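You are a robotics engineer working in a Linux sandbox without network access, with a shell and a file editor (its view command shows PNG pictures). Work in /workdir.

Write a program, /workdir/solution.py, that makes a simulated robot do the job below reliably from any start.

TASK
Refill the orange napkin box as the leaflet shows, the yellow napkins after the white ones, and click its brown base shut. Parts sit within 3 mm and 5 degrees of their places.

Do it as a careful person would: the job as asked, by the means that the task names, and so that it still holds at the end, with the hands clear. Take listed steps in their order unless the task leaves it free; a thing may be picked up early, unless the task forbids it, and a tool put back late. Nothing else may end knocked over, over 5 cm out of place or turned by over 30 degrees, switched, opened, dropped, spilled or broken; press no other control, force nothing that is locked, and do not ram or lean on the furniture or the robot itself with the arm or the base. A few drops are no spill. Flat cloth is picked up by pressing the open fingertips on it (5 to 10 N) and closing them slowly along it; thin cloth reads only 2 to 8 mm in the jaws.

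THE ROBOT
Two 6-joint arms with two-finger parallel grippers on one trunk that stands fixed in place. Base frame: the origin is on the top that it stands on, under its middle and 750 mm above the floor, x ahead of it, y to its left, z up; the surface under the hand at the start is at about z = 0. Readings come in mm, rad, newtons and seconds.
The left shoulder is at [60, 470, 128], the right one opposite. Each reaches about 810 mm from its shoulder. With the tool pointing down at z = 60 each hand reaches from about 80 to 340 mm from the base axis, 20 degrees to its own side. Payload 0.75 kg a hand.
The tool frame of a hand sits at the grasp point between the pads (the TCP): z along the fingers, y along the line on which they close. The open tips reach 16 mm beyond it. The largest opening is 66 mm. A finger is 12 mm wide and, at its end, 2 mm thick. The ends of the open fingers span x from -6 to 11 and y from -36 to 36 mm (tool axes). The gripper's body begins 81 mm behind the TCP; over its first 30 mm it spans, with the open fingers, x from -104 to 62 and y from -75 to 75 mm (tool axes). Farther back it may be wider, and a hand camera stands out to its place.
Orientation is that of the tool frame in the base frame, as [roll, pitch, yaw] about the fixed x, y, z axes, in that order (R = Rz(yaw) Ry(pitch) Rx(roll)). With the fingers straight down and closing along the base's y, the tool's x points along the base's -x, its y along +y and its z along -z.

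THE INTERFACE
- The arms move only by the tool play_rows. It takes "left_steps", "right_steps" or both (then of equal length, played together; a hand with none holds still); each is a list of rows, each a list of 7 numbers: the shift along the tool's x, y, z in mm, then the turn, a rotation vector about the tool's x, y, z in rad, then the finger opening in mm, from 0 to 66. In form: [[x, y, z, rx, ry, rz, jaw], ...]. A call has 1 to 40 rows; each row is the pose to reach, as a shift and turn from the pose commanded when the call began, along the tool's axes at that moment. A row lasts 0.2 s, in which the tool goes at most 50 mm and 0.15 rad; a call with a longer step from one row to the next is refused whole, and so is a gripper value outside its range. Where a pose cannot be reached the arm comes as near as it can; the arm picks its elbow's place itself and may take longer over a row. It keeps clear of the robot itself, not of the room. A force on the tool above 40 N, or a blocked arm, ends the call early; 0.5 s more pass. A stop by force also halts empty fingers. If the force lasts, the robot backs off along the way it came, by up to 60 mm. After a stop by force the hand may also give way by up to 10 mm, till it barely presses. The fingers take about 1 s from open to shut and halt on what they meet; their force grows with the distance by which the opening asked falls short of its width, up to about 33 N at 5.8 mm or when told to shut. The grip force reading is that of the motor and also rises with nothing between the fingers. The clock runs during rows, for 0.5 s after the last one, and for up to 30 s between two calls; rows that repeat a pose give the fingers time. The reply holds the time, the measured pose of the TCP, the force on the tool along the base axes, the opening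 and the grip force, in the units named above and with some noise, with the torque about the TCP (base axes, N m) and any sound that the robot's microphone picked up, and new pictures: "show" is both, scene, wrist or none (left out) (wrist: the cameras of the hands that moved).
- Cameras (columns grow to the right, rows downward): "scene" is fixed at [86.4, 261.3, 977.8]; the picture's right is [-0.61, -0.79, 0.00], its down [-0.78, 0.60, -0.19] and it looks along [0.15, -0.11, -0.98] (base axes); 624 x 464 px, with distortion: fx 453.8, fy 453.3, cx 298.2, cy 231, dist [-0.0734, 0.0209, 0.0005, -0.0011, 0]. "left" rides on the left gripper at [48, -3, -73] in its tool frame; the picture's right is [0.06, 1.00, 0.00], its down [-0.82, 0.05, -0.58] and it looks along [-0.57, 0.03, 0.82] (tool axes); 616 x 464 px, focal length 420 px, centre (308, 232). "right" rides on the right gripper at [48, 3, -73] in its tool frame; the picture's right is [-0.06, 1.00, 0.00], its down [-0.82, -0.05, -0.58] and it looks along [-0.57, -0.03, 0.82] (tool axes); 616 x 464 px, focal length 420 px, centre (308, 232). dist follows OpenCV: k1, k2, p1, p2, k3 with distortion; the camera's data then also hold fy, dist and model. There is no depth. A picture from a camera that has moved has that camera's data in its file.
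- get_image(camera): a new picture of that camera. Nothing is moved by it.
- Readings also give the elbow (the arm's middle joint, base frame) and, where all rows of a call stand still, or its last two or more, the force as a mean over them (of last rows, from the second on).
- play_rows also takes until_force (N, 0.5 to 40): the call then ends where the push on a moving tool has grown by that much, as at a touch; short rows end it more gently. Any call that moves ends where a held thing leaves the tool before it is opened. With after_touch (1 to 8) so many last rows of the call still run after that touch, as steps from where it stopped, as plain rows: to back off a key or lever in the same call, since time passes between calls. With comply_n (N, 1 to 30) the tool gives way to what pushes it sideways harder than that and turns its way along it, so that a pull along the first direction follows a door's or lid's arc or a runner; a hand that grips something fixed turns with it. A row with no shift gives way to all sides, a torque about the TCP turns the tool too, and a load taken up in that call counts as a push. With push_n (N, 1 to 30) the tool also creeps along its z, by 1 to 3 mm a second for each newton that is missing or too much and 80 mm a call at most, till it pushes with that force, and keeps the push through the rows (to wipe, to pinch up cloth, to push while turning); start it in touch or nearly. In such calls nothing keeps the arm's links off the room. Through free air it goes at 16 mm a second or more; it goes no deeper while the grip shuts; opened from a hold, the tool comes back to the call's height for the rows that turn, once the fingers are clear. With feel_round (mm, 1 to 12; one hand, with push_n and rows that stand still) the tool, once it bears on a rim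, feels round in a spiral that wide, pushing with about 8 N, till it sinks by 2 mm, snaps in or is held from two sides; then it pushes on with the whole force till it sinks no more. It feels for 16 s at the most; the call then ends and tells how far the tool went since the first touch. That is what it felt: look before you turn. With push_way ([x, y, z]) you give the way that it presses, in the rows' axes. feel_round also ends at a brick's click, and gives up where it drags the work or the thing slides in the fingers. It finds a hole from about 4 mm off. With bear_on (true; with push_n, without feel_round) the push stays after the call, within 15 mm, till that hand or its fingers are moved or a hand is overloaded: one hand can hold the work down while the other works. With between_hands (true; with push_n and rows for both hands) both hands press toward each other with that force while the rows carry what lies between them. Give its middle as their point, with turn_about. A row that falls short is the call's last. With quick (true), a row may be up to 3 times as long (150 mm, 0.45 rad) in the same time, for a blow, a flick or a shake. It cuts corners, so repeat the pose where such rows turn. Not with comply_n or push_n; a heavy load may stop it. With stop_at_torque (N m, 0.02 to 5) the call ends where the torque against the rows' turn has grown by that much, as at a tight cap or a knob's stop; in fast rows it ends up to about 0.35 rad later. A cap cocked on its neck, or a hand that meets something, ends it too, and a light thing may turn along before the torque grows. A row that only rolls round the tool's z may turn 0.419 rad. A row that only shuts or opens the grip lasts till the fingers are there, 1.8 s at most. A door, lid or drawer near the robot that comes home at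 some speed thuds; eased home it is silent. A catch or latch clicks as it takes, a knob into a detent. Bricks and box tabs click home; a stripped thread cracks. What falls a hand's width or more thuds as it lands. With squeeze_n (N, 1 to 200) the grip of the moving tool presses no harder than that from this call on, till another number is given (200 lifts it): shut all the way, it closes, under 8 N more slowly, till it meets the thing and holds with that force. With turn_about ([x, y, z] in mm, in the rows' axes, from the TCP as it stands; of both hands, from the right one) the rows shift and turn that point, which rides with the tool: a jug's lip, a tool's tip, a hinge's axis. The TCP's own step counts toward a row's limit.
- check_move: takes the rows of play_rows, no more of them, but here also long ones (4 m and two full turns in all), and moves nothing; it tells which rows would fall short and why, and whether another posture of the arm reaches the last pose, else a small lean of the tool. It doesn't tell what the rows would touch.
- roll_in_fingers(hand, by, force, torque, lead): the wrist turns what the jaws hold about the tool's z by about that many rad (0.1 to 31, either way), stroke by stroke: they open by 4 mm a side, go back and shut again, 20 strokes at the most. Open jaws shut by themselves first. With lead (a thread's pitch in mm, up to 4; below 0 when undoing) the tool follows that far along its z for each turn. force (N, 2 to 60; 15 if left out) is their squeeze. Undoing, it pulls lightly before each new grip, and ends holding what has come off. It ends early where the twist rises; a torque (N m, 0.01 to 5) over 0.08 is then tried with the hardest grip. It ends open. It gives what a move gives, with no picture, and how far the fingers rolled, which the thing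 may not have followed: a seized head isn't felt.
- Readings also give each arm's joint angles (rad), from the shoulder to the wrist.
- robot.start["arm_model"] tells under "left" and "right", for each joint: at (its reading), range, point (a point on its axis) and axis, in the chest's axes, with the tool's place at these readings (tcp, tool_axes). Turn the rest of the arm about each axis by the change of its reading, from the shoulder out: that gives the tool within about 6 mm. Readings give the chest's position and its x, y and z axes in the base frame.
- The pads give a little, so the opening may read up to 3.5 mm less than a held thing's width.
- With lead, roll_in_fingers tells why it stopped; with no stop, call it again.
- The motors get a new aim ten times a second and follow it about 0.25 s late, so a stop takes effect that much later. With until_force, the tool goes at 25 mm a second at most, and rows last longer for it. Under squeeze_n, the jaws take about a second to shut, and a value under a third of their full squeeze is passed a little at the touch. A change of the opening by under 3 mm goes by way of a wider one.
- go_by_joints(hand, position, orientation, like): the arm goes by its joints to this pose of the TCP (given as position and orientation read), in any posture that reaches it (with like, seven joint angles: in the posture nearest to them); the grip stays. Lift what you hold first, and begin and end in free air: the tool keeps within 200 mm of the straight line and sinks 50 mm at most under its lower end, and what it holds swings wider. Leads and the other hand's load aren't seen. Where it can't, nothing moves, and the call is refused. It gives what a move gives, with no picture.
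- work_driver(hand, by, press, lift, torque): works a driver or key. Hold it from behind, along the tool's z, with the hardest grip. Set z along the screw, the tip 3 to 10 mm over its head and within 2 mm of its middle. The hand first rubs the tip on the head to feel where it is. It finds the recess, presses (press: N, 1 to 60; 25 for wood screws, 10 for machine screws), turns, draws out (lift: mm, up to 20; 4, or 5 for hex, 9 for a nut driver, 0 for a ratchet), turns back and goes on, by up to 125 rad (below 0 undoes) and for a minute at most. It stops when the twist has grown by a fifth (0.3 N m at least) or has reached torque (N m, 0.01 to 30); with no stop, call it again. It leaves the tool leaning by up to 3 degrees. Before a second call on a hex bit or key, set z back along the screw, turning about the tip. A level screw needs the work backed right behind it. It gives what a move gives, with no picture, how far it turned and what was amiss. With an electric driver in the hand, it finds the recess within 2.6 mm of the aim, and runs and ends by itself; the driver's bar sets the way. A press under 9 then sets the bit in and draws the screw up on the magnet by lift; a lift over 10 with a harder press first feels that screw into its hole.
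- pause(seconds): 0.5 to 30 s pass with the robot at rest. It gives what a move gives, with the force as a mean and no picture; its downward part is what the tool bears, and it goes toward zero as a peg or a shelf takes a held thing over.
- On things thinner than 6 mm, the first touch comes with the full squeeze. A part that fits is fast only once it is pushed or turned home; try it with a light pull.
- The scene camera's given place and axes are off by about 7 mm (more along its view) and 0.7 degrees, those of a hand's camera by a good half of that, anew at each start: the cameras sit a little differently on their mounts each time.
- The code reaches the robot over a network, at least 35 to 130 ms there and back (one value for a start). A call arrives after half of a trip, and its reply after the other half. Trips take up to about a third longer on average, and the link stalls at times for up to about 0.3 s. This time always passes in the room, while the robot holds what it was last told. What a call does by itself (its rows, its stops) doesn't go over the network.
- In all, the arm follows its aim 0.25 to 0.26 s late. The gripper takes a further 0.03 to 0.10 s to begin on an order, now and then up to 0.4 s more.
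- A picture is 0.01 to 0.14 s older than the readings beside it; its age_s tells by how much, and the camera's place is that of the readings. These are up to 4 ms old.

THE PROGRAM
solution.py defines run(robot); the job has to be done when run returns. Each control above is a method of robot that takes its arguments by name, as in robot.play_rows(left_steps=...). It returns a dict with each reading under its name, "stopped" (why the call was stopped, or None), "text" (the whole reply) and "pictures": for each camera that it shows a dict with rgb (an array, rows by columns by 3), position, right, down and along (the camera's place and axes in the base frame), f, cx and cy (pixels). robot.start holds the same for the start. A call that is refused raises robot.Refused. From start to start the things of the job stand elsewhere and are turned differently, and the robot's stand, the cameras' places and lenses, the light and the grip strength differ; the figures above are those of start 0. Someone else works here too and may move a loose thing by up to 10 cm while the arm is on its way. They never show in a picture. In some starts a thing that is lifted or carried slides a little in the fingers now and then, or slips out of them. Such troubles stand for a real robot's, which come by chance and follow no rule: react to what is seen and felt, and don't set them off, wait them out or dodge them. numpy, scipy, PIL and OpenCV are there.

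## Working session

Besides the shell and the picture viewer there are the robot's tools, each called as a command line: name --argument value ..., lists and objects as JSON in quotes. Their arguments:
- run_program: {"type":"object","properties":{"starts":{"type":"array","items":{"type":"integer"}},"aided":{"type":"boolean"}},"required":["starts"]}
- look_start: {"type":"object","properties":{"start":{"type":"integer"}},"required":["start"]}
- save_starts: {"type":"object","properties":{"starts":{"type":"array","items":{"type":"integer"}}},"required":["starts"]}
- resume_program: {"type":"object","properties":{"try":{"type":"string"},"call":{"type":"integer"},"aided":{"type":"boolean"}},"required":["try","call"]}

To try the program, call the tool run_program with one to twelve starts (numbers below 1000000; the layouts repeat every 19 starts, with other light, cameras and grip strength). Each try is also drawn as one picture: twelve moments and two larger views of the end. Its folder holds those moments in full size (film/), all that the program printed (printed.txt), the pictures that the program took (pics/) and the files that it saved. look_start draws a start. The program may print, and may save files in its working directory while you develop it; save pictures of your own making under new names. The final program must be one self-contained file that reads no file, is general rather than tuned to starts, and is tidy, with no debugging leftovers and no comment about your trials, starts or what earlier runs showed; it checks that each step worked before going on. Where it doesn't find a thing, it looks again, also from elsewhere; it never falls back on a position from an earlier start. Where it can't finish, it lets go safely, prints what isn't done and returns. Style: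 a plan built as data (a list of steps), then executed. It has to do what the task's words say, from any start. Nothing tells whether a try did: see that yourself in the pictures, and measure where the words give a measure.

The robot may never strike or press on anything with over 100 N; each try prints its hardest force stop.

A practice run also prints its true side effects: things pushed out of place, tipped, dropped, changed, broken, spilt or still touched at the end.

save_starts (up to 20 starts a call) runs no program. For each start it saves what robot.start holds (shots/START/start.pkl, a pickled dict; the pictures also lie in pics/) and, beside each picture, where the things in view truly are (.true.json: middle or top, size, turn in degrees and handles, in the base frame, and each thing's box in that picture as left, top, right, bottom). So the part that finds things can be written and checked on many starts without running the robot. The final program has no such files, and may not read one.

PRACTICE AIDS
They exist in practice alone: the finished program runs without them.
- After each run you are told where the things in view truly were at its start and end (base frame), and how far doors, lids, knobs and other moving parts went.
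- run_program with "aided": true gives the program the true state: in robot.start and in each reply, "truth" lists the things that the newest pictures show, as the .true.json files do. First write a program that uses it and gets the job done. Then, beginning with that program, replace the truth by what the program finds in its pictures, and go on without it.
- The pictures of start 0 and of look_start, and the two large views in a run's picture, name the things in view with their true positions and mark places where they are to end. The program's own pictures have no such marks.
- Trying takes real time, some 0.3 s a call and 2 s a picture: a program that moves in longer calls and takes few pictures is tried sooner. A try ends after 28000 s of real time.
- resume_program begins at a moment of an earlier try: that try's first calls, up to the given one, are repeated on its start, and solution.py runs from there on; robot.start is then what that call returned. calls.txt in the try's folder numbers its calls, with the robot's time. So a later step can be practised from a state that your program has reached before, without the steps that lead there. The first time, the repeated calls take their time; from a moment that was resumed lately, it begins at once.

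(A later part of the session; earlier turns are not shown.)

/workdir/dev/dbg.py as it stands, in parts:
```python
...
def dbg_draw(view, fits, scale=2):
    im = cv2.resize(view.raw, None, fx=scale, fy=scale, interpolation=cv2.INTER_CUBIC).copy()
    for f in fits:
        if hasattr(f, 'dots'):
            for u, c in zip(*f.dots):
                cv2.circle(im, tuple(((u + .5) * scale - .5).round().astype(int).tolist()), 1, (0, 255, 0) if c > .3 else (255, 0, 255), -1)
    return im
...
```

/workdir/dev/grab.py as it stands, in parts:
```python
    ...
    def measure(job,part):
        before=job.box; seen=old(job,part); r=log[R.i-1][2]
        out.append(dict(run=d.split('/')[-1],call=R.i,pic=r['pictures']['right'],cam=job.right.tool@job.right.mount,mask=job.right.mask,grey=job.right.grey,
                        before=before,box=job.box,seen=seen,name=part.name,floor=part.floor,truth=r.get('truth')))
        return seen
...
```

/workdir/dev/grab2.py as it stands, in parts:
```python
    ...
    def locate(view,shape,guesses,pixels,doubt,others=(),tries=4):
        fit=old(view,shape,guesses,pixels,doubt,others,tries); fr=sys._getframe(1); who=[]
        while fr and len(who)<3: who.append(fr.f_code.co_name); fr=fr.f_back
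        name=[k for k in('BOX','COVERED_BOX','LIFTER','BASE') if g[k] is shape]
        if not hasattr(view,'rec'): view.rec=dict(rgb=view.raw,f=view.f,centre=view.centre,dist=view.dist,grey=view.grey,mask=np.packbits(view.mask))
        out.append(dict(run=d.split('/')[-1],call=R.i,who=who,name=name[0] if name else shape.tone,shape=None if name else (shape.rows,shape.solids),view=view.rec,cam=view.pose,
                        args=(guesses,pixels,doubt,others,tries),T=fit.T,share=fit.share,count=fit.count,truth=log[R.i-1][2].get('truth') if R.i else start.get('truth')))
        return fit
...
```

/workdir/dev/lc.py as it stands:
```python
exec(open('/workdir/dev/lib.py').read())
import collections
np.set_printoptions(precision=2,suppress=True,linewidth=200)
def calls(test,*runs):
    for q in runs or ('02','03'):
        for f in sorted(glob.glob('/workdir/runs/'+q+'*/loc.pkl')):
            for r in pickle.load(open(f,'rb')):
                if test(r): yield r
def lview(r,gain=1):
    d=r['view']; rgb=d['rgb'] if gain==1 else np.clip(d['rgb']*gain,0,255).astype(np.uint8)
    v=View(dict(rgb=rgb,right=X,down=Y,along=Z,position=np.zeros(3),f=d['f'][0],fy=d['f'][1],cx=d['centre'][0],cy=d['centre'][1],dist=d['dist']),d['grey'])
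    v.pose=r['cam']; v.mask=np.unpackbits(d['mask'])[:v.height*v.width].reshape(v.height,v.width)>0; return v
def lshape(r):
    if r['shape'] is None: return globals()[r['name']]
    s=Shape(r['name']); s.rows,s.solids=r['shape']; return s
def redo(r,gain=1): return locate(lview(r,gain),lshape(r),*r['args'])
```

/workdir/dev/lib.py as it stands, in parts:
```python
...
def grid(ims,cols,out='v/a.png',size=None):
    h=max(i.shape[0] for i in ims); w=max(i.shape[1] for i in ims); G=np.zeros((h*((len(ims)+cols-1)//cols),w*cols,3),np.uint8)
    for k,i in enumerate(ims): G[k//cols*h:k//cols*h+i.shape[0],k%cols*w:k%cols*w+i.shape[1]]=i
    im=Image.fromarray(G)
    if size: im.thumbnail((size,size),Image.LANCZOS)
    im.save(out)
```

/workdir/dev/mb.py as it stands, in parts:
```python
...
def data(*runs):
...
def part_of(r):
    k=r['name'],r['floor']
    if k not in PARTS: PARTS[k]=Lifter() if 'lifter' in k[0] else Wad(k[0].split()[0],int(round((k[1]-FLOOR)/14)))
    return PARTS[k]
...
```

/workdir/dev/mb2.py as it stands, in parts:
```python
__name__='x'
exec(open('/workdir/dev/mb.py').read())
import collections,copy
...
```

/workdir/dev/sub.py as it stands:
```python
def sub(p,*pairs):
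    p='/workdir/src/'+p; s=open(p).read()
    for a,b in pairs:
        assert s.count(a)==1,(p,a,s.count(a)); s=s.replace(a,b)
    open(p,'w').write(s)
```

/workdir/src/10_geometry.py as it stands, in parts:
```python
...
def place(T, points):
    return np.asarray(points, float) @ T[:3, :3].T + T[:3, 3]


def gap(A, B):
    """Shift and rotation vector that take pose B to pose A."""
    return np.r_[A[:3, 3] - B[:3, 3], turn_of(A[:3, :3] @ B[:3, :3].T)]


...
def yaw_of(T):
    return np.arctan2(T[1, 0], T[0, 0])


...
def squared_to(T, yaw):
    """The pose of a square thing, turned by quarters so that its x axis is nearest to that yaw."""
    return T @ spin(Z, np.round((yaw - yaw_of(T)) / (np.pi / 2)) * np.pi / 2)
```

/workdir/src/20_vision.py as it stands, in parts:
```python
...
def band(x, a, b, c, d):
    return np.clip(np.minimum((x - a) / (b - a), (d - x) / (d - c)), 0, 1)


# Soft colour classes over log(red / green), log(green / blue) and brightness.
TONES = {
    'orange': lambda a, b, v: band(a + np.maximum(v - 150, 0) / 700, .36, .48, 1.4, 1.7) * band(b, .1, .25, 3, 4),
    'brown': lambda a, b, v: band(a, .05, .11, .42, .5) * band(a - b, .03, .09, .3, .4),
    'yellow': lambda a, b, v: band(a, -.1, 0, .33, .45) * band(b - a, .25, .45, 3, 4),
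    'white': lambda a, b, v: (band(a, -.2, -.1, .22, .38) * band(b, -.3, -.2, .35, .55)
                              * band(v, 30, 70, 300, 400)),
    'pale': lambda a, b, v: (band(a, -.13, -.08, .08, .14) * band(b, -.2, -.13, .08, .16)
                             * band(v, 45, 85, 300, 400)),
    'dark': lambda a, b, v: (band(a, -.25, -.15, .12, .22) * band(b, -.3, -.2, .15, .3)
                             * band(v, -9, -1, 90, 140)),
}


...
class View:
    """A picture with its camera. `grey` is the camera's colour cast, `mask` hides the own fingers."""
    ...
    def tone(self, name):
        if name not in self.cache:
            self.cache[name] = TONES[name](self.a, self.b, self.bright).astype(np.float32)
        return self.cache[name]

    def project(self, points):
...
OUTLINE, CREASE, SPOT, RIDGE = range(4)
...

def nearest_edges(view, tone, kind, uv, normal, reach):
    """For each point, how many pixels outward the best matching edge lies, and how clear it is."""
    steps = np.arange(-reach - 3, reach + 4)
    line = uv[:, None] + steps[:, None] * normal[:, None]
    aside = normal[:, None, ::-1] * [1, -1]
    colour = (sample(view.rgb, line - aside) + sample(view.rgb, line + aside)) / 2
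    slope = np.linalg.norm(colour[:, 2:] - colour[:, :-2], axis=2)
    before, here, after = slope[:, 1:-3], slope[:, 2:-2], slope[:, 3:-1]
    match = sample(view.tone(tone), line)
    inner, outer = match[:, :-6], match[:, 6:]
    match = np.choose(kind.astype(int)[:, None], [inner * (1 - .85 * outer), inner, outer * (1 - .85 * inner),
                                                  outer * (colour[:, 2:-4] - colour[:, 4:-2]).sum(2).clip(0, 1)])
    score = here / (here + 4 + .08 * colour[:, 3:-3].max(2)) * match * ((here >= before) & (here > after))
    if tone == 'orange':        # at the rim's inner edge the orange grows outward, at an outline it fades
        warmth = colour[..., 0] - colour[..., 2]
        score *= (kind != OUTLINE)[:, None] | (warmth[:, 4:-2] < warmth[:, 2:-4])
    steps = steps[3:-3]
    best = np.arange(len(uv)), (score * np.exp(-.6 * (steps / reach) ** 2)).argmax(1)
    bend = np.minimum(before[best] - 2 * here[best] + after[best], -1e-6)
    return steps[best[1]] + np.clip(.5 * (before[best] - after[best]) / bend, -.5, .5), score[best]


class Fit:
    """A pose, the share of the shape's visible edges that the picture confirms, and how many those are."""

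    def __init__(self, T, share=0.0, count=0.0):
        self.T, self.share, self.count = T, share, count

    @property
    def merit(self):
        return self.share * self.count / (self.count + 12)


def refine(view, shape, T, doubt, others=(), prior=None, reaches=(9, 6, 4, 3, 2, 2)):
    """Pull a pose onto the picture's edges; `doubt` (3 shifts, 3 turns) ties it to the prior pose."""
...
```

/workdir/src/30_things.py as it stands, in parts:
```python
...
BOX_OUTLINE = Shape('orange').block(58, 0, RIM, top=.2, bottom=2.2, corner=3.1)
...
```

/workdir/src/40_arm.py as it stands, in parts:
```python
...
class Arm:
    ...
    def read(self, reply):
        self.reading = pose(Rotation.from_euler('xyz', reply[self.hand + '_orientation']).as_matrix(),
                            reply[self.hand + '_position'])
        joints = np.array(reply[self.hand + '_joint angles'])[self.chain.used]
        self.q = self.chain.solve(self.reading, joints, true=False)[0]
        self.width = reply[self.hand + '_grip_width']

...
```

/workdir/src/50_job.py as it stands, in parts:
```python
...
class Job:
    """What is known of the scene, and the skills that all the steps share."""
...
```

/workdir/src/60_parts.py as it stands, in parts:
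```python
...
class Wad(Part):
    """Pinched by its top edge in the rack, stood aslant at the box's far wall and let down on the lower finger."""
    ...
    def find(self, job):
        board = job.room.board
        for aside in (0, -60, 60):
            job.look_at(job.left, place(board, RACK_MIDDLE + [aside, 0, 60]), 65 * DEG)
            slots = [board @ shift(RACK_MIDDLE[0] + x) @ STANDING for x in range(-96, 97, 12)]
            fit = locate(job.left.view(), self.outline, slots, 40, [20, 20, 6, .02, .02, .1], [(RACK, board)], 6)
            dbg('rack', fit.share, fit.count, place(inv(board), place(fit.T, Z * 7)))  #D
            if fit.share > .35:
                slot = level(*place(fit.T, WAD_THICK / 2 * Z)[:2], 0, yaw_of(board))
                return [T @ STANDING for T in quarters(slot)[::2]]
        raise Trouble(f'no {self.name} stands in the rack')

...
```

```bash
cd /workdir && export OMP_NUM_THREADS=1 OPENBLAS_NUM_THREADS=1 && cat > /tmp/t1.py <<'EOF'
exec(open('/workdir/dev/lc.py').read())
A=collections.defaultdict(list)
for r in calls(lambda r: True):
    if r['who'][0] in('fit_camera',): continue
    v=r['view']; rgb=v['rgb'][::4,::4].astype(np.float32); L=np.log(rgb+6); a=L[...,0]-L[...,1]-v['grey'][0]; b=L[...,1]-L[...,2]-v['grey'][1]; br=rgb.max(2)
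    m=(abs(a)<.15)&(abs(b)<.25)&(br>45)
    light=np.median(br[m]) if m.any() else 0
    A[r['name'],r['who'][0],r['who'][1]].append((light,r['share'],r['run'],r['call']))
for k,v in sorted(A.items()):
    L=np.array([x[0] for x in v]); S=np.array([x[1] for x in v])
    q=np.percentile(L,[15,85])
    print(k,len(v),'light %d..%d'%(L.min(),L.max()),'share lo/mid/hi %.2f %.2f %.2f'%(np.median(S[L<=q[0]]),np.median(S),np.median(S[L>=q[1]])),'p5 %.2f min %.2f'%(np.percentile(S,5),S.min()))
EOF
python3 /tmp/t1.py
```

```text
('BASE', 'find_near', 'sight') 87 light 72..112 share lo/mid/hi 0.85 0.84 0.84 p5 0.81 min 0.25
('BASE', 'hunt', 'find_near') 1 light 97..97 share lo/mid/hi 0.30 0.30 0.30 p5 0.30 min 0.30
('BASE', 'hunt', 'from_above') 44 light 68..155 share lo/mid/hi 0.98 0.85 0.75 p5 0.57 min 0.43
('BASE', 'measure', 'click') 41 light 65..126 share lo/mid/hi 0.90 0.90 0.90 p5 0.86 min 0.81
('BASE', 'measure', 'load') 2 light 107..107 share lo/mid/hi 0.11 0.11 0.11 p5 0.10 min 0.10
('BASE', 'measure', 'straighten') 53 light 62..123 share lo/mid/hi 0.91 0.89 0.88 p5 0.82 min 0.26
('BASE', 'pick', 'load') 43 light 75..148 share lo/mid/hi 0.82 0.83 0.87 p5 0.69 min 0.59
('BASE', 'watch', 'insert') 328 light 62..128 share lo/mid/hi 0.87 0.88 0.87 p5 0.76 min 0.65
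('BASE', 'watch', 'load') 82 light 67..116 share lo/mid/hi 0.79 0.81 0.82 p5 0.61 min 0.10
('BASE', 'watch', 'steer') 102 light 67..116 share lo/mid/hi 0.83 0.84 0.84 p5 0.73 min 0.66
('BOX', 'find_near', 'sight') 278 light 63..141 share lo/mid/hi 0.98 0.94 0.87 p5 0.74 min 0.57
('BOX', 'hunt', 'find_near') 4 light 101..122 share lo/mid/hi 0.59 0.59 0.62 p5 0.57 min 0.57
('BOX', 'hunt', 'from_above') 43 light 68..155 share lo/mid/hi 0.59 0.74 0.72 p5 0.54 min 0.43
('BOX', 'measure', 'click') 41 light 65..126 share lo/mid/hi 1.00 1.00 1.00 p5 1.00 min 1.00
('BOX', 'measure', 'load') 8 light 69..107 share lo/mid/hi 0.99 0.97 0.98 p5 0.86 min 0.83
('BOX', 'measure', 'straighten') 351 light 61..136 share lo/mid/hi 0.93 0.87 0.86 p5 0.73 min 0.44
('BOX', 'watch', 'insert') 164 light 62..128 share lo/mid/hi 1.00 1.00 1.00 p5 1.00 min 0.96
('BOX', 'watch', 'load') 209 light 62..157 share lo/mid/hi 0.99 0.91 0.82 p5 0.75 min 0.65
('BOX', 'watch', 'lower') 281 light 62..133 share lo/mid/hi 0.95 0.94 0.94 p5 0.87 min 0.68
('BOX', 'watch', 'steer') 278 light 62..149 share lo/mid/hi 0.99 0.94 0.95 p5 0.72 min 0.66
('COVERED_BOX', 'find_near', 'sight') 4 light 101..122 share lo/mid/hi 1.00 1.00 0.88 p5 0.90 min 0.88
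('LIFTER', 'find_near', 'sight') 48 light 71..118 share lo/mid/hi 0.94 0.91 0.94 p5 0.28 min 0.21
('LIFTER', 'hunt', 'find_near') 19 light 71..107 share lo/mid/hi 0.89 0.92 0.93 p5 0.32 min 0.31
('LIFTER', 'hunt', 'from_above') 3 light 110..110 share lo/mid/hi 0.47 0.47 0.47 p5 0.46 min 0.46
('LIFTER', 'measure', 'load') 12 light 69..84 share lo/mid/hi 0.16 0.12 0.21 p5 0.02 min 0.00
('LIFTER', 'measure', 'straighten') 68 light 68..121 share lo/mid/hi 0.86 0.86 0.86 p5 0.73 min 0.36
('LIFTER', 'pick', 'load') 45 light 68..155 share lo/mid/hi 0.85 0.86 0.87 p5 0.69 min 0.68
('LIFTER', 'watch', 'load') 82 light 65..115 share lo/mid/hi 0.82 0.82 0.86 p5 0.56 min 0.37
('LIFTER', 'watch', 'lower') 114 light 66..119 share lo/mid/hi 0.78 0.79 0.82 p5 0.65 min 0.47
('LIFTER', 'watch', 'steer') 126 light 62..121 share lo/mid/hi 0.85 0.86 0.82 p5 0.72 min 0.65
('pale', 'find', 'load') 97 light 66..108 share lo/mid/hi 0.78 0.69 0.55 p5 0.21 min 0.16
('pale', 'pick', 'load') 85 light 62..136 share lo/mid/hi 0.94 0.88 0.82 p5 0.67 min 0.53
('white', 'measure', 'load') 1 light 89..89 share lo/mid/hi 0.99 0.99 0.99 p5 0.99 min 0.99
('white', 'measure', 'straighten') 176 light 65..136 share lo/mid/hi 1.00 1.00 1.00 p5 0.99 min 0.68
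('white', 'watch', 'load') 170 light 74..157 share lo/mid/hi 0.98 0.98 0.96 p5 0.58 min 0.19
('white', 'watch', 'lower') 316 light 65..133 share lo/mid/hi 1.00 1.00 1.00 p5 0.95 min 0.64
('white', 'watch', 'steer') 222 light 69..149 share lo/mid/hi 0.98 0.99 0.98 p5 0.96 min 0.76
('yellow', 'find', 'load') 42 light 66..108 share lo/mid/hi 0.90 0.91 0.89 p5 0.85 min 0.85
('yellow', 'measure', 'straighten') 66 light 61..119 share lo/mid/hi 1.00 1.00 1.00 p5 1.00 min 0.98
('yellow', 'pick', 'load') 42 light 64..98 share lo/mid/hi 0.95 0.93 0.95 p5 0.85 min 0.83
('yellow', 'watch', 'load') 84 light 62..126 share lo/mid/hi 0.97 0.97 0.95 p5 0.58 min 0.08
('yellow', 'watch', 'lower') 132 light 62..122 share lo/mid/hi 1.00 0.98 0.98 p5 0.95 min 0.78
('yellow', 'watch', 'steer') 106 light 62..117 share lo/mid/hi 0.98 0.99 0.97 p5 0.95 min 0.85
```

```bash
cd /workdir && export OMP_NUM_THREADS=1 OPENBLAS_NUM_THREADS=1 && cat > /tmp/e.py <<'EOF'
exec(open('/workdir/dev/sub.py').read())
sub('20_vision.py',
("""# Soft colour classes over log(red / green), log(green / blue) and brightness.
TONES = {
    'orange': lambda a, b, v: band(a + np.maximum(v - 150, 0) / 700, .36, .48, 1.4, 1.7) * band(b, .1, .25, 3, 4),
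    'brown': lambda a, b, v: band(a, .05, .11, .42, .5) * band(a - b, .03, .09, .3, .4),
    'yellow': lambda a, b, v: band(a, -.1, 0, .33, .45) * band(b - a, .25, .45, 3, 4),
    'white': lambda a, b, v: (band(a, -.2, -.1, .22, .38) * band(b, -.3, -.2, .35, .55)
                              * band(v, 30, 70, 300, 400)),
    'pale': lambda a, b, v: (band(a, -.13, -.08, .08, .14) * band(b, -.2, -.13, .08, .16)
                             * band(v, 45, 85, 300, 400)),
    'dark': lambda a, b, v: (band(a, -.25, -.15, .12, .22) * band(b, -.3, -.2, .15, .3)
                             * band(v, -9, -1, 90, 140)),
}
""","""# Soft colour classes over log(red / green), log(green / blue), brightness and the picture's usual brightness.
TONES = {
    'orange': lambda a, b, v, _: band(a + np.maximum(v - 150, 0) / 700, .36, .48, 1.4, 1.7) * band(b, .1, .25, 3, 4),
    'brown': lambda a, b, v, _: band(a, .05, .11, .42, .5) * band(a - b, .03, .09, .3, .4),
    'yellow': lambda a, b, v, _: band(a, -.1, 0, .33, .45) * band(b - a, .25, .45, 3, 4),
    'white': lambda a, b, v, _: (band(a, -.2, -.1, .22, .38) * band(b, -.3, -.2, .35, .55)
                                 * band(v, 30, 70, 300, 400)),
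    'pale': lambda a, b, v, usual: (band(a, -.13, -.08, .08, .14) * band(b, -.2, -.13, .08, .16)
                                    * band(v / usual, .8, 1.3, 30, 40)),
    'dark': lambda a, b, v, _: (band(a, -.25, -.15, .12, .22) * band(b, -.3, -.2, .15, .3)
                                * band(v, -9, -1, 90, 140)),
}
"""),
("""            self.cache[name] = TONES[name](self.a, self.b, self.bright).astype(np.float32)
""","""            plain = self.bright[(np.abs(self.a) < .15) & (np.abs(self.b) < .25) & (self.bright > 45) & ~self.mask]
            usual = np.median(plain) if len(plain) else 85
            self.cache[name] = TONES[name](self.a, self.b, self.bright, usual).astype(np.float32)
"""))
EOF
python3 /tmp/e.py && cat > /tmp/t2.py <<'EOF'
exec(open('/workdir/dev/lc.py').read())
from multiprocessing import Pool
R=list(calls(lambda r: r['name']=='pale'))
def one(r):
    out=[]
    for g in (1,.7,1.4):
        f=redo(r,g); c=place(f.T,Z*7)
        ws=[t['centre'] for t in r['truth'] if 'white napkin' in t['name'] and 'centre' in t and abs(t['centre'][2]-61)<4]
        d=min([np.linalg.norm((c-w)[:2]) for w in ws] or [999])
        out+= [f.share,d]
    return out
with Pool(2) as p: O=np.array(p.map(one,R))
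for who in('find','pick'):
    m=np.array([r['who'][0]==who for r in R])
    for k,g in enumerate((1,.7,1.4)):
        s,d=O[m,2*k],O[m,2*k+1]
        print(who,g,'true n',(d<25).sum(),'min %.2f p5 %.2f'%(s[d<25].min(),np.percentile(s[d<25],5)),'false',np.sort(s[d>=25])[::-1][:8], np.sort(d[d<25])[-3:])
EOF
time python3 /tmp/t2.py
```

```text
find 1 true n 97 min 0.55 p5 0.63 false [] [13.76 22.77 23.04]
find 0.7 true n 97 min 0.29 p5 0.57 false [] [12.87 22.77 23.02]
find 1.4 true n 97 min 0.55 p5 0.64 false [] [14.04 22.77 22.97]
pick 1 true n 85 min 0.29 p5 0.61 false [] [ 9.81 10.41 10.89]
pick 0.7 true n 85 min 0.29 p5 0.48 false [] [11.26 12.47 16.79]
pick 1.4 true n 85 min 0.30 p5 0.63 false [] [ 9.48 10.06 10.5 ]
real	0m42.537s
user	1m14.591s
sys	0m7.535s
```

```bash
cd /workdir && export OMP_NUM_THREADS=1 OPENBLAS_NUM_THREADS=1 && cat > /tmp/t3.py <<'EOF'
exec(open('/workdir/dev/lc.py').read())
from multiprocessing import Pool
R=list(calls(lambda r: r['name']=='pale' and r['who'][0]=='pick'))
def one(r): return redo(r).share
with Pool(2) as p: S=np.array(p.map(one,R))
ims=[]
for i in np.argsort(S)[:6]:
    r=R[i]; v=lview(r); f=locate(v,lshape(r),*r['args']); print(r['run'],r['call'],'%.2f old %.2f'%(S[i],r['share']))
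    ims.append(dbg_draw(v,[f],1))
grid(ims,3)
EOF
python3 /tmp/t3.py
```

```text
029_start427 44 0.29 old 0.57
027_start408 47 0.39 old 0.64
029_start426 17 0.50 old 0.53
028_start407 17 0.59 old 0.66
029_start427 17 0.60 old 0.74
027_start408 17 0.66 old 0.76
```

View /workdir/v/a.png

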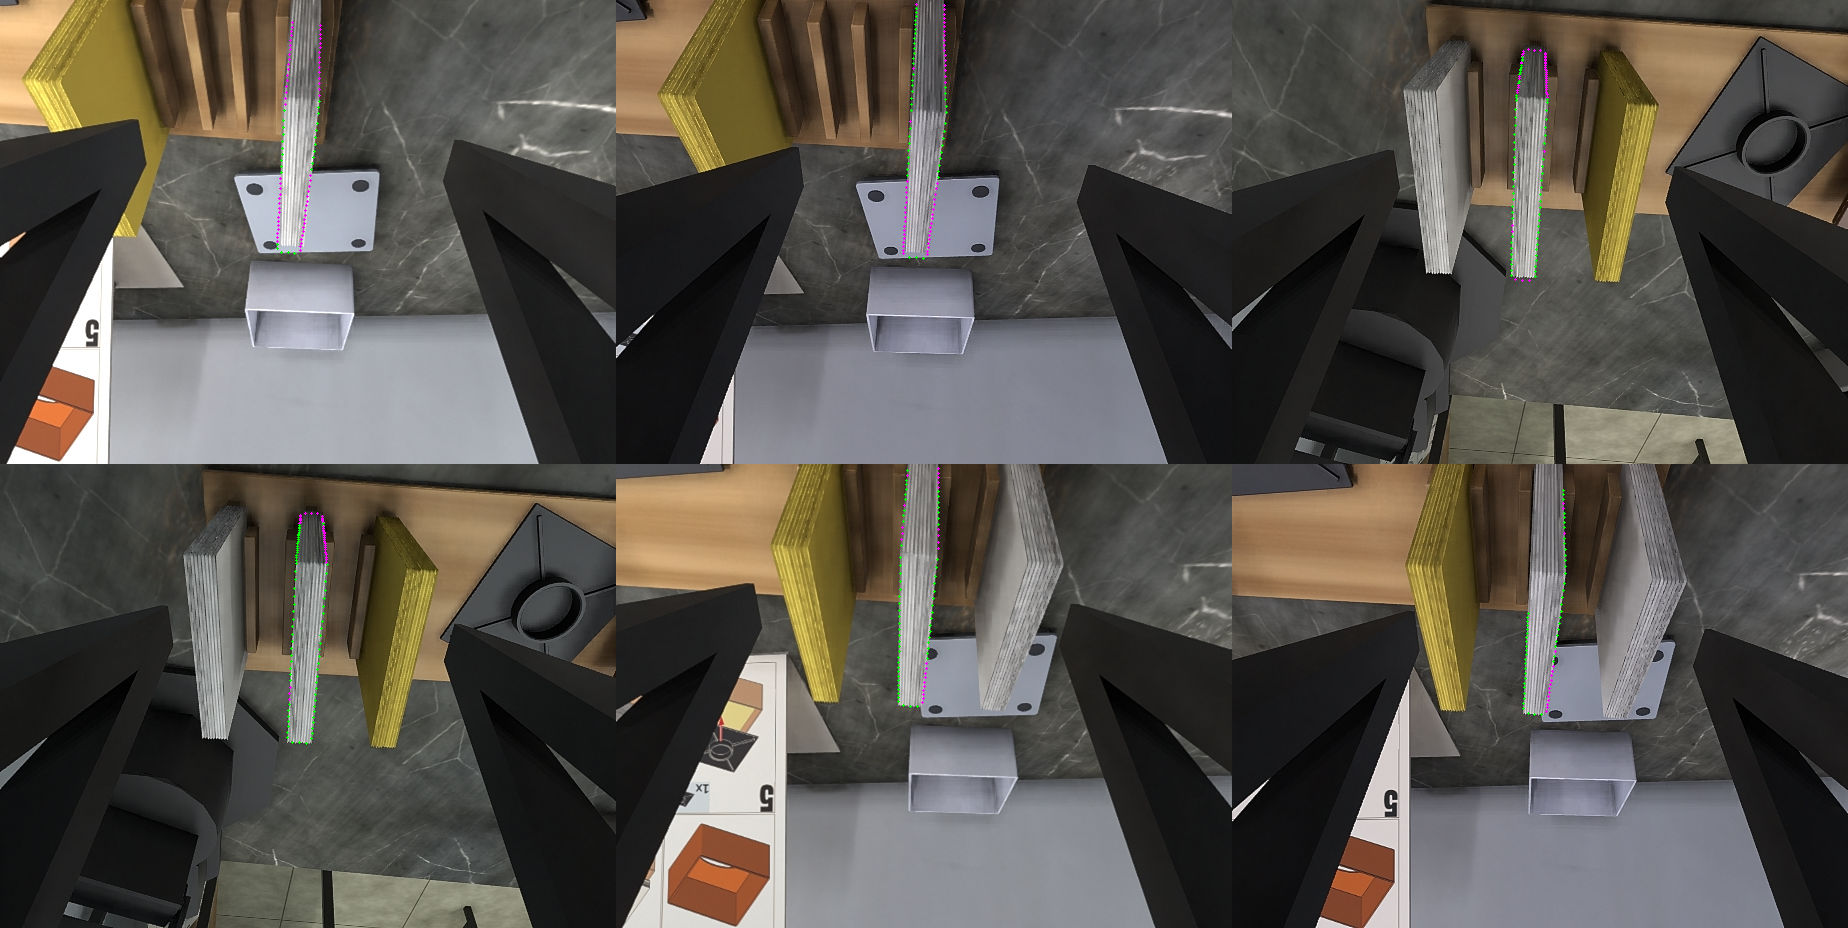

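```bash
cd /workdir && export OMP_NUM_THREADS=1 OPENBLAS_NUM_THREADS=1 && cat > /tmp/t2.py <<'EOF'
exec(open('/workdir/dev/lc.py').read())
from multiprocessing import Pool
R=list(calls(lambda r: r['name']=='pale' or (r['name']=='yellow' and r['who'][0]=='find')))
SH=Wad('white',0).outline
def mk(pc,lo,hi):
    def tone(self,name):
        if name not in self.cache:
            plain = self.bright[(np.abs(self.a) < .15) & (np.abs(self.b) < .25) & (self.bright > 45) & ~self.mask]
            u=np.percentile(plain,pc); a,b,v=self.a,self.b,self.bright
            self.cache[name]=(band(a, -.13, -.08, .08, .14) * band(b, -.2, -.13, .08, .16)* band(v / u, lo,hi, 30, 40)).astype(np.float32)
        return self.cache[name]
    return tone
def one(a):
    r,cfg=R[a[0]],a[1]; View.tone=mk(*cfg); out=[]
    for g in (1,):
        f=locate(lview(r,g),SH,*r['args']); c=place(f.T,Z*7)
        ws=[t['centre'] for t in r['truth'] if 'white napkin' in t['name'] and 'centre' in t and abs(t['centre'][2]-61)<4]
        d=min([np.linalg.norm((c-w)[:2]) for w in ws] or [999])
        out+= [f.share,d,np.linalg.norm(gap(f.T,r['T'])[:3])]
    return out
for cfg in ((25,.9,1.5),(25,1,1.6),(15,1.1,1.7),(30,.9,1.4),(20,1.,1.5)):
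    with Pool(2) as p: O=np.array(p.map(one,[(i,cfg) for i in range(len(R))]))
    print(cfg)
    for who in('find','pick'):
        m=np.array([r['who'][0]==who for r in R]); s,d,e=O[m].T
        print('  ',who,'true n',(d<25).sum(),np.sort(s[d<25])[:6],'false',np.sort(s[d>=25])[::-1][:6], np.sort(e)[-4:] if who=='pick' else '')
EOF
time python3 /tmp/t2.py
```

```text
(25, 0.9, 1.5)
   find true n 97 [0.55 0.55 0.61 0.62 0.63 0.63] false [0.31 0.31 0.31 0.3  0.29 0.29] 
   pick true n 85 [0.51 0.56 0.57 0.6  0.71 0.73] false [] [3.39 3.96 4.03 4.13]
(25, 1, 1.6)
   find true n 97 [0.54 0.54 0.6  0.61 0.61 0.63] false [0.31 0.31 0.31 0.3  0.29 0.29] 
   pick true n 85 [0.46 0.47 0.51 0.58 0.7  0.73] false [] [3.77 4.03 4.14 5.89]
(15, 1.1, 1.7)
   find true n 97 [0.54 0.56 0.6  0.61 0.61 0.63] false [0.31 0.31 0.31 0.3  0.29 0.29] 
   pick true n 85 [0.49 0.5  0.5  0.56 0.71 0.73] false [] [3.38 3.78 4.02 4.15]
(30, 0.9, 1.4)
   find true n 97 [0.55 0.55 0.61 0.62 0.63 0.63] false [0.31 0.31 0.31 0.3  0.29 0.29] 
   pick true n 85 [0.48 0.56 0.57 0.59 0.71 0.73] false [] [3.39 4.04 4.05 4.12]
(20, 1.0, 1.5)
   find true n 97 [0.54 0.55 0.56 0.6  0.6  0.61] false [0.31 0.31 0.31 0.3  0.29 0.29] 
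   pick true n 85 [0.48 0.55 0.56 0.59 0.71 0.73] false [] [2.98 3.4  3.96 4.14]
real	1m27.600s
user	2m38.523s
sys	0m11.706s
```

```bash
cd /workdir && export OMP_NUM_THREADS=1 OPENBLAS_NUM_THREADS=1 && cat > /tmp/e.py <<'EOF'
exec(open('/workdir/dev/sub.py').read())
sub('20_vision.py',
("brightness and the picture's usual brightness.","brightness and that of the dull greys."),
("""    'pale': lambda a, b, v, usual: (band(a, -.13, -.08, .08, .14) * band(b, -.2, -.13, .08, .16)
                                    * band(v / usual, .8, 1.3, 30, 40)),
""","""    'pale': lambda a, b, v, dull: (band(a, -.13, -.08, .08, .14) * band(b, -.2, -.13, .08, .16)
                                   * band(v / dull, .9, 1.5, 30, 40)),
"""),
("""            usual = np.median(plain) if len(plain) else 85
            self.cache[name] = TONES[name](self.a, self.b, self.bright, usual).astype(np.float32)
""","""            dull = np.percentile(plain, 25) if len(plain) else 70
            self.cache[name] = TONES[name](self.a, self.b, self.bright, dull).astype(np.float32)
"""))
sub('60_parts.py',("            if fit.share > .35:\n                slot","            if fit.share > .4:\n                slot"))
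EOF
python3 /tmp/e.py; cat > /tmp/t4.py <<'EOF'
exec(open('/workdir/dev/lc.py').read())
R=list(calls(lambda r: r['name']=='BOX' and r['who'][0]=='measure','029_start427'))
ims=[]
for r in R[1:5]:
    v=lview(r); f=refine(v,BOX_OUTLINE,r['T'],[1,1,1,.01,.01,.1],r['args'][3],reaches=(3,2,2)); print(r['call'],r['share'],f.share)
    c=v.project(place(r['T'],Z*40)).astype(int); im=dbg_draw(v,[f],3); ims.append(im[max(0,c[1]*3-420):c[1]*3+420,max(0,c[0]*3-450):c[0]*3+450])
grid(ims,2)
EOF
python3 /tmp/t4.py
```

```text
63 0.6118243 0.7197801
73 0.4399512 0.5555556
80 0.48389903 0.5704877
107 0.82862157 0.8766268
```

View /workdir/v/a.png

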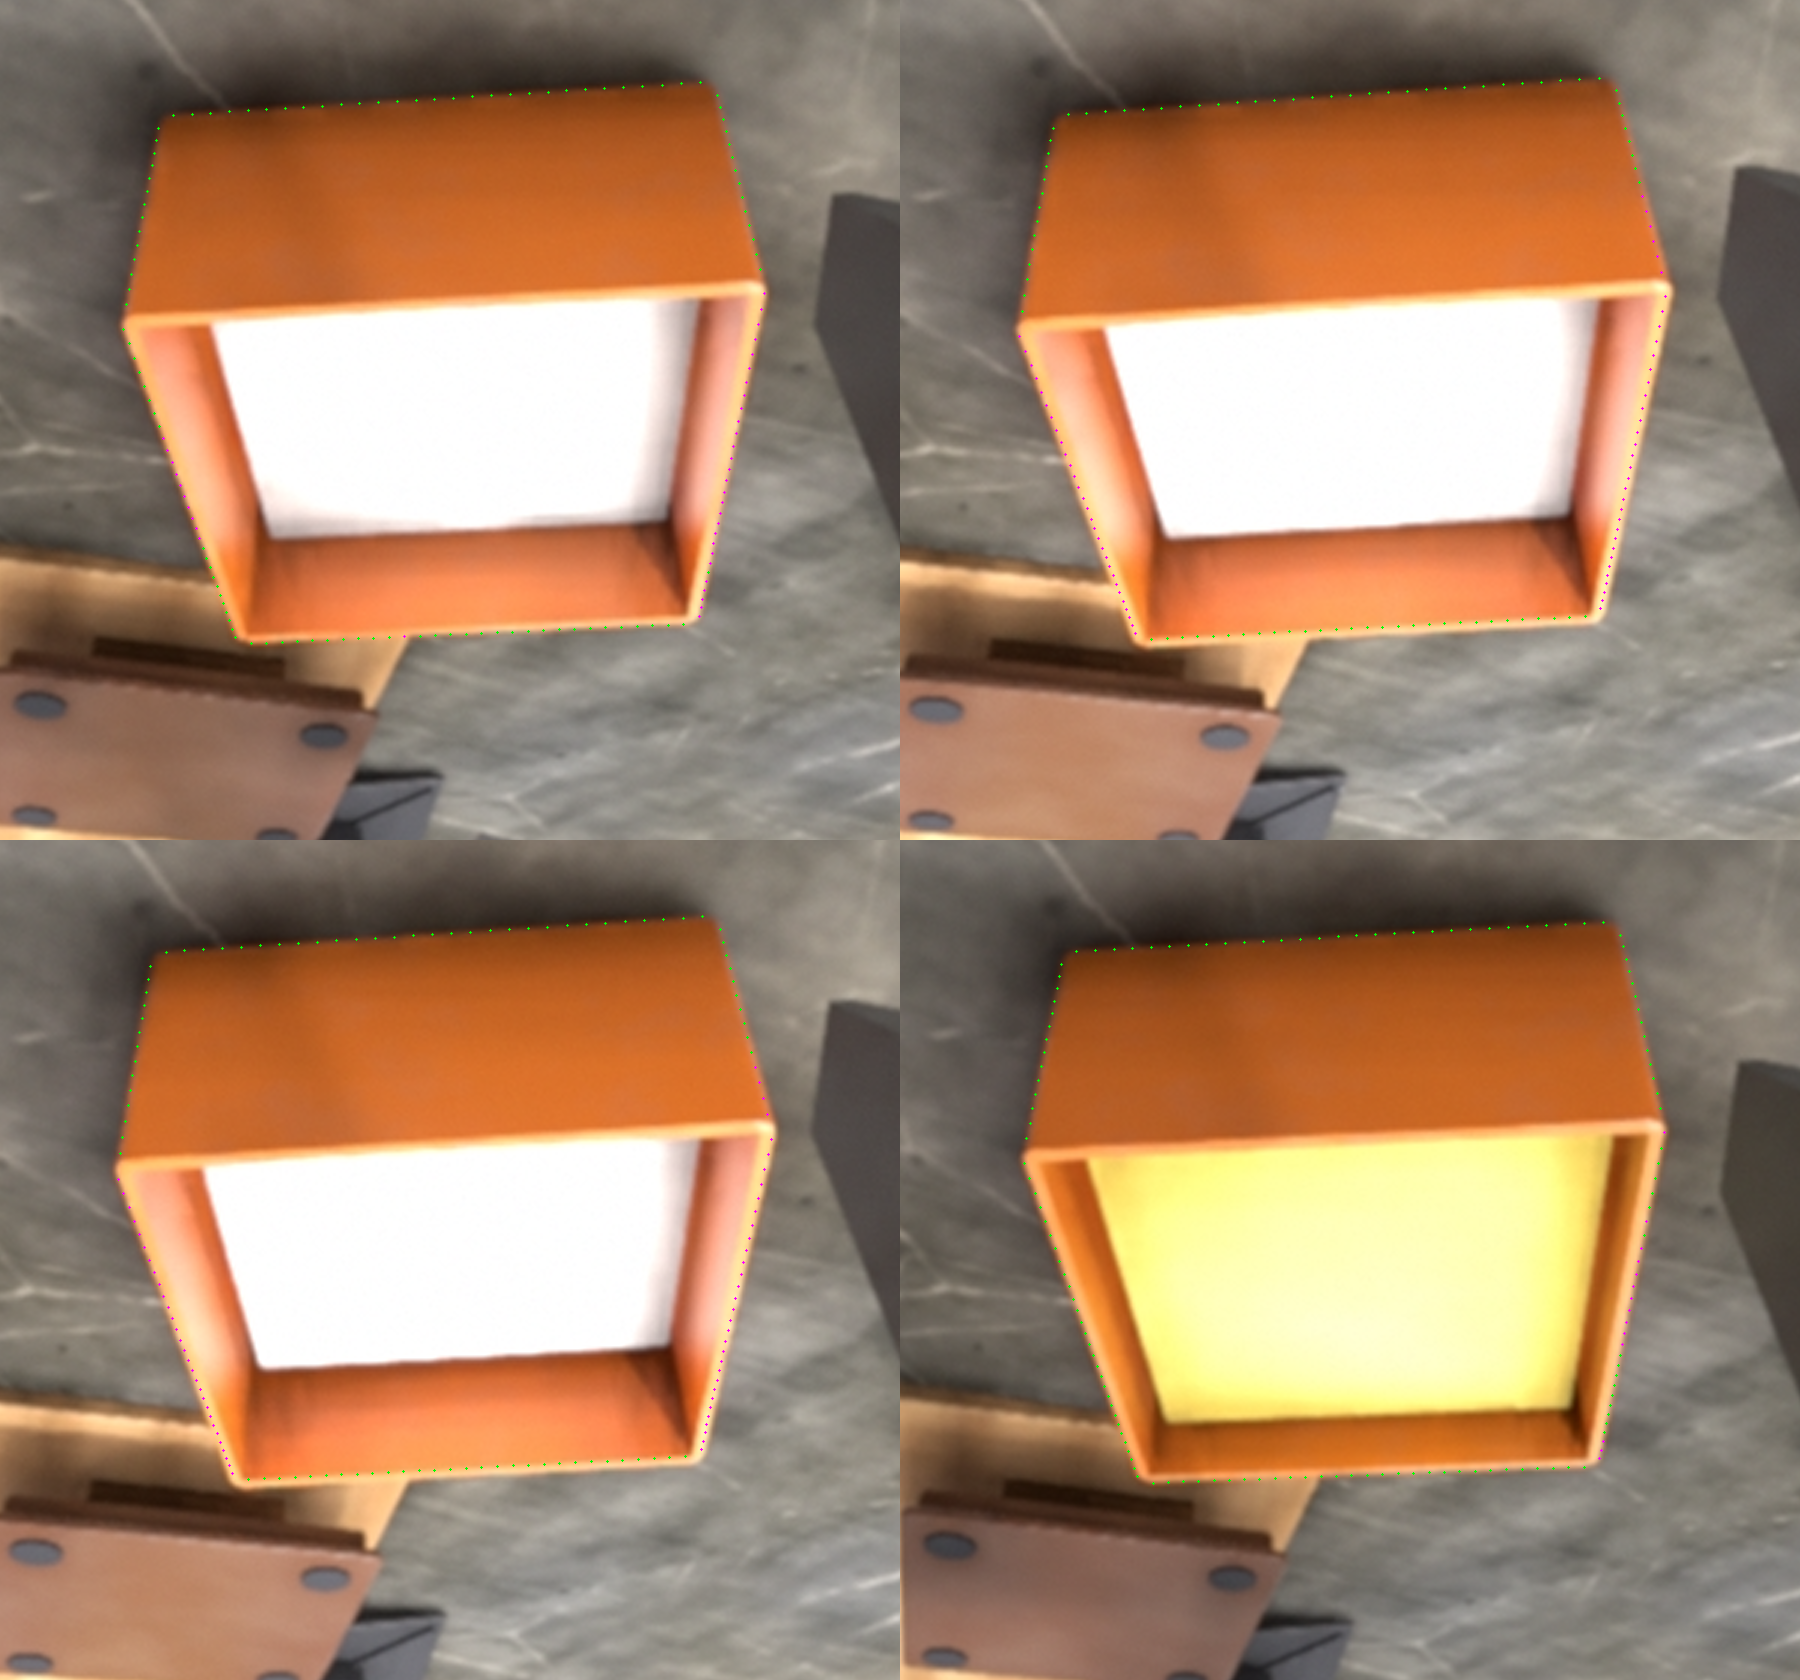

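```bash
cd /workdir && export OMP_NUM_THREADS=1 OPENBLAS_NUM_THREADS=1 && ls runs/029*/meas.pkl | wc -l; cat dev/grab.py | head -40; cat > /tmp/t5.py <<'EOF'
__name__='x'
exec(open('/workdir/dev/mb.py').read())
import collections,inspect
from multiprocessing import Pool
D=list(data('024','026','027','028','029'))
cnt=collections.Counter(); E=[]
for r in D:
    k=r['run'],r['name'][0]; cnt[k]+=1
    if cnt[k]<=4 or '427' in r['run']: E.append(r)
print(len(E))
src=open('/workdir/src/20_vision.py').read(); NE=src[src.index('def nearest_edges'):src.index('class Fit')]
old="""        warmth = colour[..., 0] - colour[..., 2]
        score *= (kind != OUTLINE)[:, None] | (warmth[:, 4:-2] < warmth[:, 2:-4])
"""
assert old in NE
O0=TONES['orange']
blown=lambda a,b,v,_: np.maximum(O0(a,b,v,0),band(v,225,245,300,400)*band(a,.03,.1,3,4)*band(b,.03,.1,3,4))
V={'cur':(old,O0),'blown':(old,blown),
 'red':("""        red = colour[..., 0]
        score *= (kind != OUTLINE)[:, None] | (red[:,4:-2] < red[:,2:-4]-3) | (red[:,6:] > red[:,4:-2]-3)
""",O0),
 'red+blown':("""        red = colour[..., 0]
        score *= (kind != OUTLINE)[:, None] | (red[:,4:-2] < red[:,2:-4]-3) | (red[:,6:] > red[:,4:-2]-3)
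""",blown),
 'both+blown':("""        red, warmth = colour[..., 0], colour[..., 0] - colour[..., 2]
        score *= (kind != OUTLINE)[:, None] | (red[:,4:-2] < red[:,2:-4]-3) | ((red[:,6:] > red[:,4:-2]-3)&(warmth[:, 4:-2] < warmth[:, 2:-4]))
""",blown),
 'none+blown':("        pass\n",blown)}
class J: pass
def meas(r,gain):
    pic=dict(r['pic']); pic['rgb']=np.clip(pic['rgb']*gain,0,255).astype(np.uint8)
    v=View(pic,r['grey']); v.pose=r['cam']; v.mask=r['mask']
    j=J(); j.right=J(); j.right.view=lambda:v; j.box=r['box']
    try: s=Job.measure(j,part_of(r))
    except Trouble: s=None
    return np.full(2,np.nan) if s is None else s[:2,3]-r['true']
def one(a):
    i,name=a; exec(NE.replace(old,V[name][0]),globals()); TONES['orange']=V[name][1]
    return [meas(E[i],g) for g in (1,1.35)]
import sys
for name in sys.argv[1:] or V:
    with Pool(2) as p: O=np.array(p.map(one,[(i,name) for i in range(len(E))]))
    for k,g in enumerate((1,1.35)):
        out=f'{name} g{g} nan {np.isnan(O[:,k,0]).sum()} '
        for c in 'wyl':
            m=np.array([r['name'][0]==c for r in E]); M=O[m,k]; out+=f'| {c} mean {np.nanmean(M,0)} sd {np.nanstd(M,0)} n>1.3 {(np.abs(M).max(1)>1.3).sum()} max {np.nanmax(np.abs(M)):.1f} '
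        print(out,O[[i for i,r in enumerate(E) if '427' in r['run'] and r['name'][0]=='w'],k,0],flush=True)
EOF
timeout 570 python3 /tmp/t5.py cur blown red+blown
```

```text
12
# grab.py RUNS : replay runs offline and keep every measure() picture with its camera and poses
import sys,glob,pickle,os,numpy as np
from multiprocessing import Pool
def one(d):
    f=d+'/meas.pkl'
    if os.path.exists(f): return
    start,log=pickle.load(open(d+'/log.pkl','rb'))
    class Stop(BaseException): pass
    class Replay:
        class Refused(Exception): pass
        def __init__(s): s.start=start; s.i=0
        def __getattr__(s,name):
            def g(**k):
                if s.i>=len(log): raise Stop
                if log[s.i][0]!=name: raise s.Refused('replayed')
                s.i+=1; return log[s.i-1][2]
            return g
    g={'__name__':'sol'}; exec(compile(open(d+'/solution.py').read(),'sol','exec'),g); g['_DBG']['on']=False
    out=[]; R=Replay(); old=g['Job'].measure
    def measure(job,part):
        before=job.box; seen=old(job,part); r=log[R.i-1][2]
        out.append(dict(run=d.split('/')[-1],call=R.i,pic=r['pictures']['right'],cam=job.right.tool@job.right.mount,mask=job.right.mask,grey=job.right.grey,
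                        before=before,box=job.box,seen=seen,name=part.name,floor=part.floor,truth=r.get('truth')))
        return seen
    g['Job'].measure=measure
    try: g['_run'](R)
    except Stop: pass
    pickle.dump(out,open(f,'wb')); print(d,len(out),R.i,len(log),flush=True)
if __name__=='__main__':
    os.chdir('/tmp')
    with Pool(2,maxtasksperchild=1) as p: p.map(one,[d for q in sys.argv[1:] for d in sorted(glob.glob('/workdir/runs/'+q+'*'))],1)
276Traceback (most recent call last):
  File "/tmp/t5.py", line 42, in <module>
    with Pool(2) as p: O=np.array(p.map(one,[(i,name) for i in range(len(E))]))
                                  ~~~~~^^^^^^^^^^^^^^^^^^^^^^^^^^^^^^^^^^^^^^^
    return self._map_async(func, iterable, mapstar, chunksize).get()
           ~~~~~~~~~~~~~~~~~~~~~~~~~~~~~~~~~~~~~~~~~~~~~~~~~~~~~~~^^
    raise self._value
    put(task)
    ~~~^^^^^^
    self._send_bytes(_ForkingPickler.dumps(obj))
                     ~~~~~~~~~~~~~~~~~~~~~^^^^^
    cls(buf, protocol).dump(obj)
    ~~~~~~~~~~~~~~~~~~~~~~~^^^^^
_pickle.PicklingError: Can't pickle <function one at 0x7ff9ddc93740>: import of module 'x' failed
```

```bash
cd /workdir && export OMP_NUM_THREADS=1 OPENBLAS_NUM_THREADS=1 && sed -i "s/^import collections,inspect/__name__='__main__'\nimport collections,inspect/" /tmp/t5.py && time timeout 570 python3 /tmp/t5.py cur blown red+blown
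```

```text
276
cur g1 nan 0 | w mean [-0.01  0.11] sd [0.6  0.43] n>1.3 2 max 3.8 | y mean [ 0.13 -0.02] sd [0.45 0.4 ] n>1.3 0 max 1.2 | l mean [ 0.06 -0.2 ] sd [0.54 0.38] n>1.3 1 max 1.5  [ 0.31  0.48 -3.38 -3.83]
cur g1.35 nan 1 | w mean [-0.05  0.11] sd [0.69 0.43] n>1.3 5 max 4.6 | y mean [ 0.06 -0.02] sd [0.55 0.42] n>1.3 1 max 2.7 | l mean [-0.06 -0.28] sd [0.59 0.37] n>1.3 2 max 1.7  [-0.76 -3.22  1.65 -4.61]
blown g1 nan 0 | w mean [0.03 0.11] sd [0.43 0.43] n>1.3 0 max 1.2 | y mean [ 0.14 -0.02] sd [0.44 0.4 ] n>1.3 0 max 1.2 | l mean [ 0.06 -0.2 ] sd [0.54 0.37] n>1.3 1 max 1.5  [ 0.1   0.15  0.21 -0.18]
blown g1.35 nan 1 | w mean [-0.04  0.12] sd [0.61 0.44] n>1.3 3 max 4.5 | y mean [ 0.11 -0.  ] sd [0.45 0.4 ] n>1.3 0 max 1.2 | l mean [-0.03 -0.24] sd [0.57 0.39] n>1.3 2 max 1.7  [ 0.73 -2.58  1.64 -4.53]
red+blown g1 nan 0 | w mean [0.03 0.11] sd [0.43 0.43] n>1.3 0 max 1.2 | y mean [ 0.14 -0.02] sd [0.44 0.4 ] n>1.3 0 max 1.2 | l mean [ 0.13 -0.2 ] sd [0.47 0.36] n>1.3 0 max 1.2  [ 0.11  0.15  0.21 -0.18]
red+blown g1.35 nan 2 | w mean [-0.01  0.13] sd [0.5  0.44] n>1.3 1 max 3.2 | y mean [ 0.11 -0.  ] sd [0.45 0.4 ] n>1.3 0 max 1.2 | l mean [ 0.16 -0.2 ] sd [0.49 0.36] n>1.3 0 max 1.1  [ 0.72  0.61 -3.17   nan]
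real	3m44.102s
user	6m46.277s
sys	0m30.732s
```

```bash
cd /workdir && export OMP_NUM_THREADS=1 OPENBLAS_NUM_THREADS=1 && cat > /tmp/e.py <<'EOF'
exec(open('/workdir/dev/sub.py').read())
sub('20_vision.py',
("""    'orange': lambda a, b, v, _: band(a + np.maximum(v - 150, 0) / 700, .36, .48, 1.4, 1.7) * band(b, .1, .25, 3, 4),
""","""    'orange': lambda a, b, v, _: np.maximum(
        band(a + np.maximum(v - 150, 0) / 700, .36, .48, 1.4, 1.7) * band(b, .1, .25, 3, 4),
        band(a, .03, .1, 3, 4) * band(b, .03, .1, 3, 4) * band(v, 225, 245, 300, 400)),     # washed out by glare
"""),
("""    if tone == 'orange':        # at the rim's inner edge the orange grows outward, at an outline it fades
        warmth = colour[..., 0] - colour[..., 2]
        score *= (kind != OUTLINE)[:, None] | (warmth[:, 4:-2] < warmth[:, 2:-4])
""","""    if tone == 'orange':        # where the red rises and falls again, it is the bright rim's inner edge
        red = colour[..., 0]
        score *= (kind != OUTLINE)[:, None] | (red[:, 4:-2] < red[:, 2:-4] - 3) | (red[:, 6:] > red[:, 4:-2] - 3)
"""))
EOF
python3 /tmp/e.py; cat > /tmp/t6.py <<'EOF'
exec(open('/workdir/dev/lc.py').read())
from multiprocessing import Pool
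R=list(calls(lambda r: r['run'] in ('029_start427','029_start423','029_start426','027_start408') and r['who'][0]!='fit_camera'))
def one(r):
    out=[]
    for g in (1,1.25):
        f=redo(r,g); out+=[f.share,np.linalg.norm(gap(squared_to(f.T,yaw_of(r['T'])) if r['name'] in('BOX','BASE','LIFTER') else f.T,r['T'])[:3])]
    return out
with Pool(2) as p: O=np.array(p.map(one,R))
print(len(R))
for r,o in zip(R,O):
    if o[0]<r['share']-.1 or o[2]<r['share']-.2 or (max(o[1],o[3])>2.5): print(r['run'],r['call'],r['name'],r['who'][:2],'%.2f'%r['share'],o)
EOF
time python3 /tmp/t6.py
```

```text
337
027_start408 17 pale ['pick', 'load'] 0.76 [0.8  4.13 0.8  4.15]
029_start423 11 pale ['find', 'load'] 0.49 [ 0.66 47.45  0.64  0.43]
029_start423 73 pale ['find', 'load'] 0.16 [  0.63 112.75   0.62 112.53]
029_start423 92 pale ['find', 'load'] 0.26 [0.73 2.49 0.72 3.36]
029_start427 17 pale ['pick', 'load'] 0.74 [0.87 2.4  0.87 2.66]
029_start427 28 white ['watch', 'lower'] 0.98 [0.98 0.   0.69 0.31]
029_start427 38 pale ['find', 'load'] 0.62 [0.61 4.57 0.61 4.69]
029_start427 87 COVERED_BOX ['find_near', 'sight'] 0.88 [0.82 3.29 0.89 0.14]
029_start427 98 yellow ['watch', 'load'] 0.69 [0.69 0.   0.4  0.65]
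029_start427 98 yellow ['watch', 'load'] 0.66 [0.66 0.   0.36 1.35]
029_start427 100 yellow ['watch', 'steer'] 0.94 [0.94 0.   0.43 1.51]
029_start427 100 yellow ['watch', 'steer'] 0.93 [0.93 0.   0.41 0.29]
029_start427 102 yellow ['watch', 'lower'] 0.79 [0.79 0.   0.55 1.16]
029_start427 102 yellow ['watch', 'lower'] 0.78 [0.78 0.   0.54 0.29]
029_start427 117 yellow ['measure', 'straighten'] 0.98 [0.98 0.   0.63 0.23]
029_start427 124 BOX ['find_near', 'sight'] 0.71 [0.74 2.52 0.6  0.63]
029_start427 170 BASE ['watch', 'insert'] 0.90 [0.9  0.   0.7  0.23]
real	0m53.053s
user	1m36.886s
sys	0m5.453s
```

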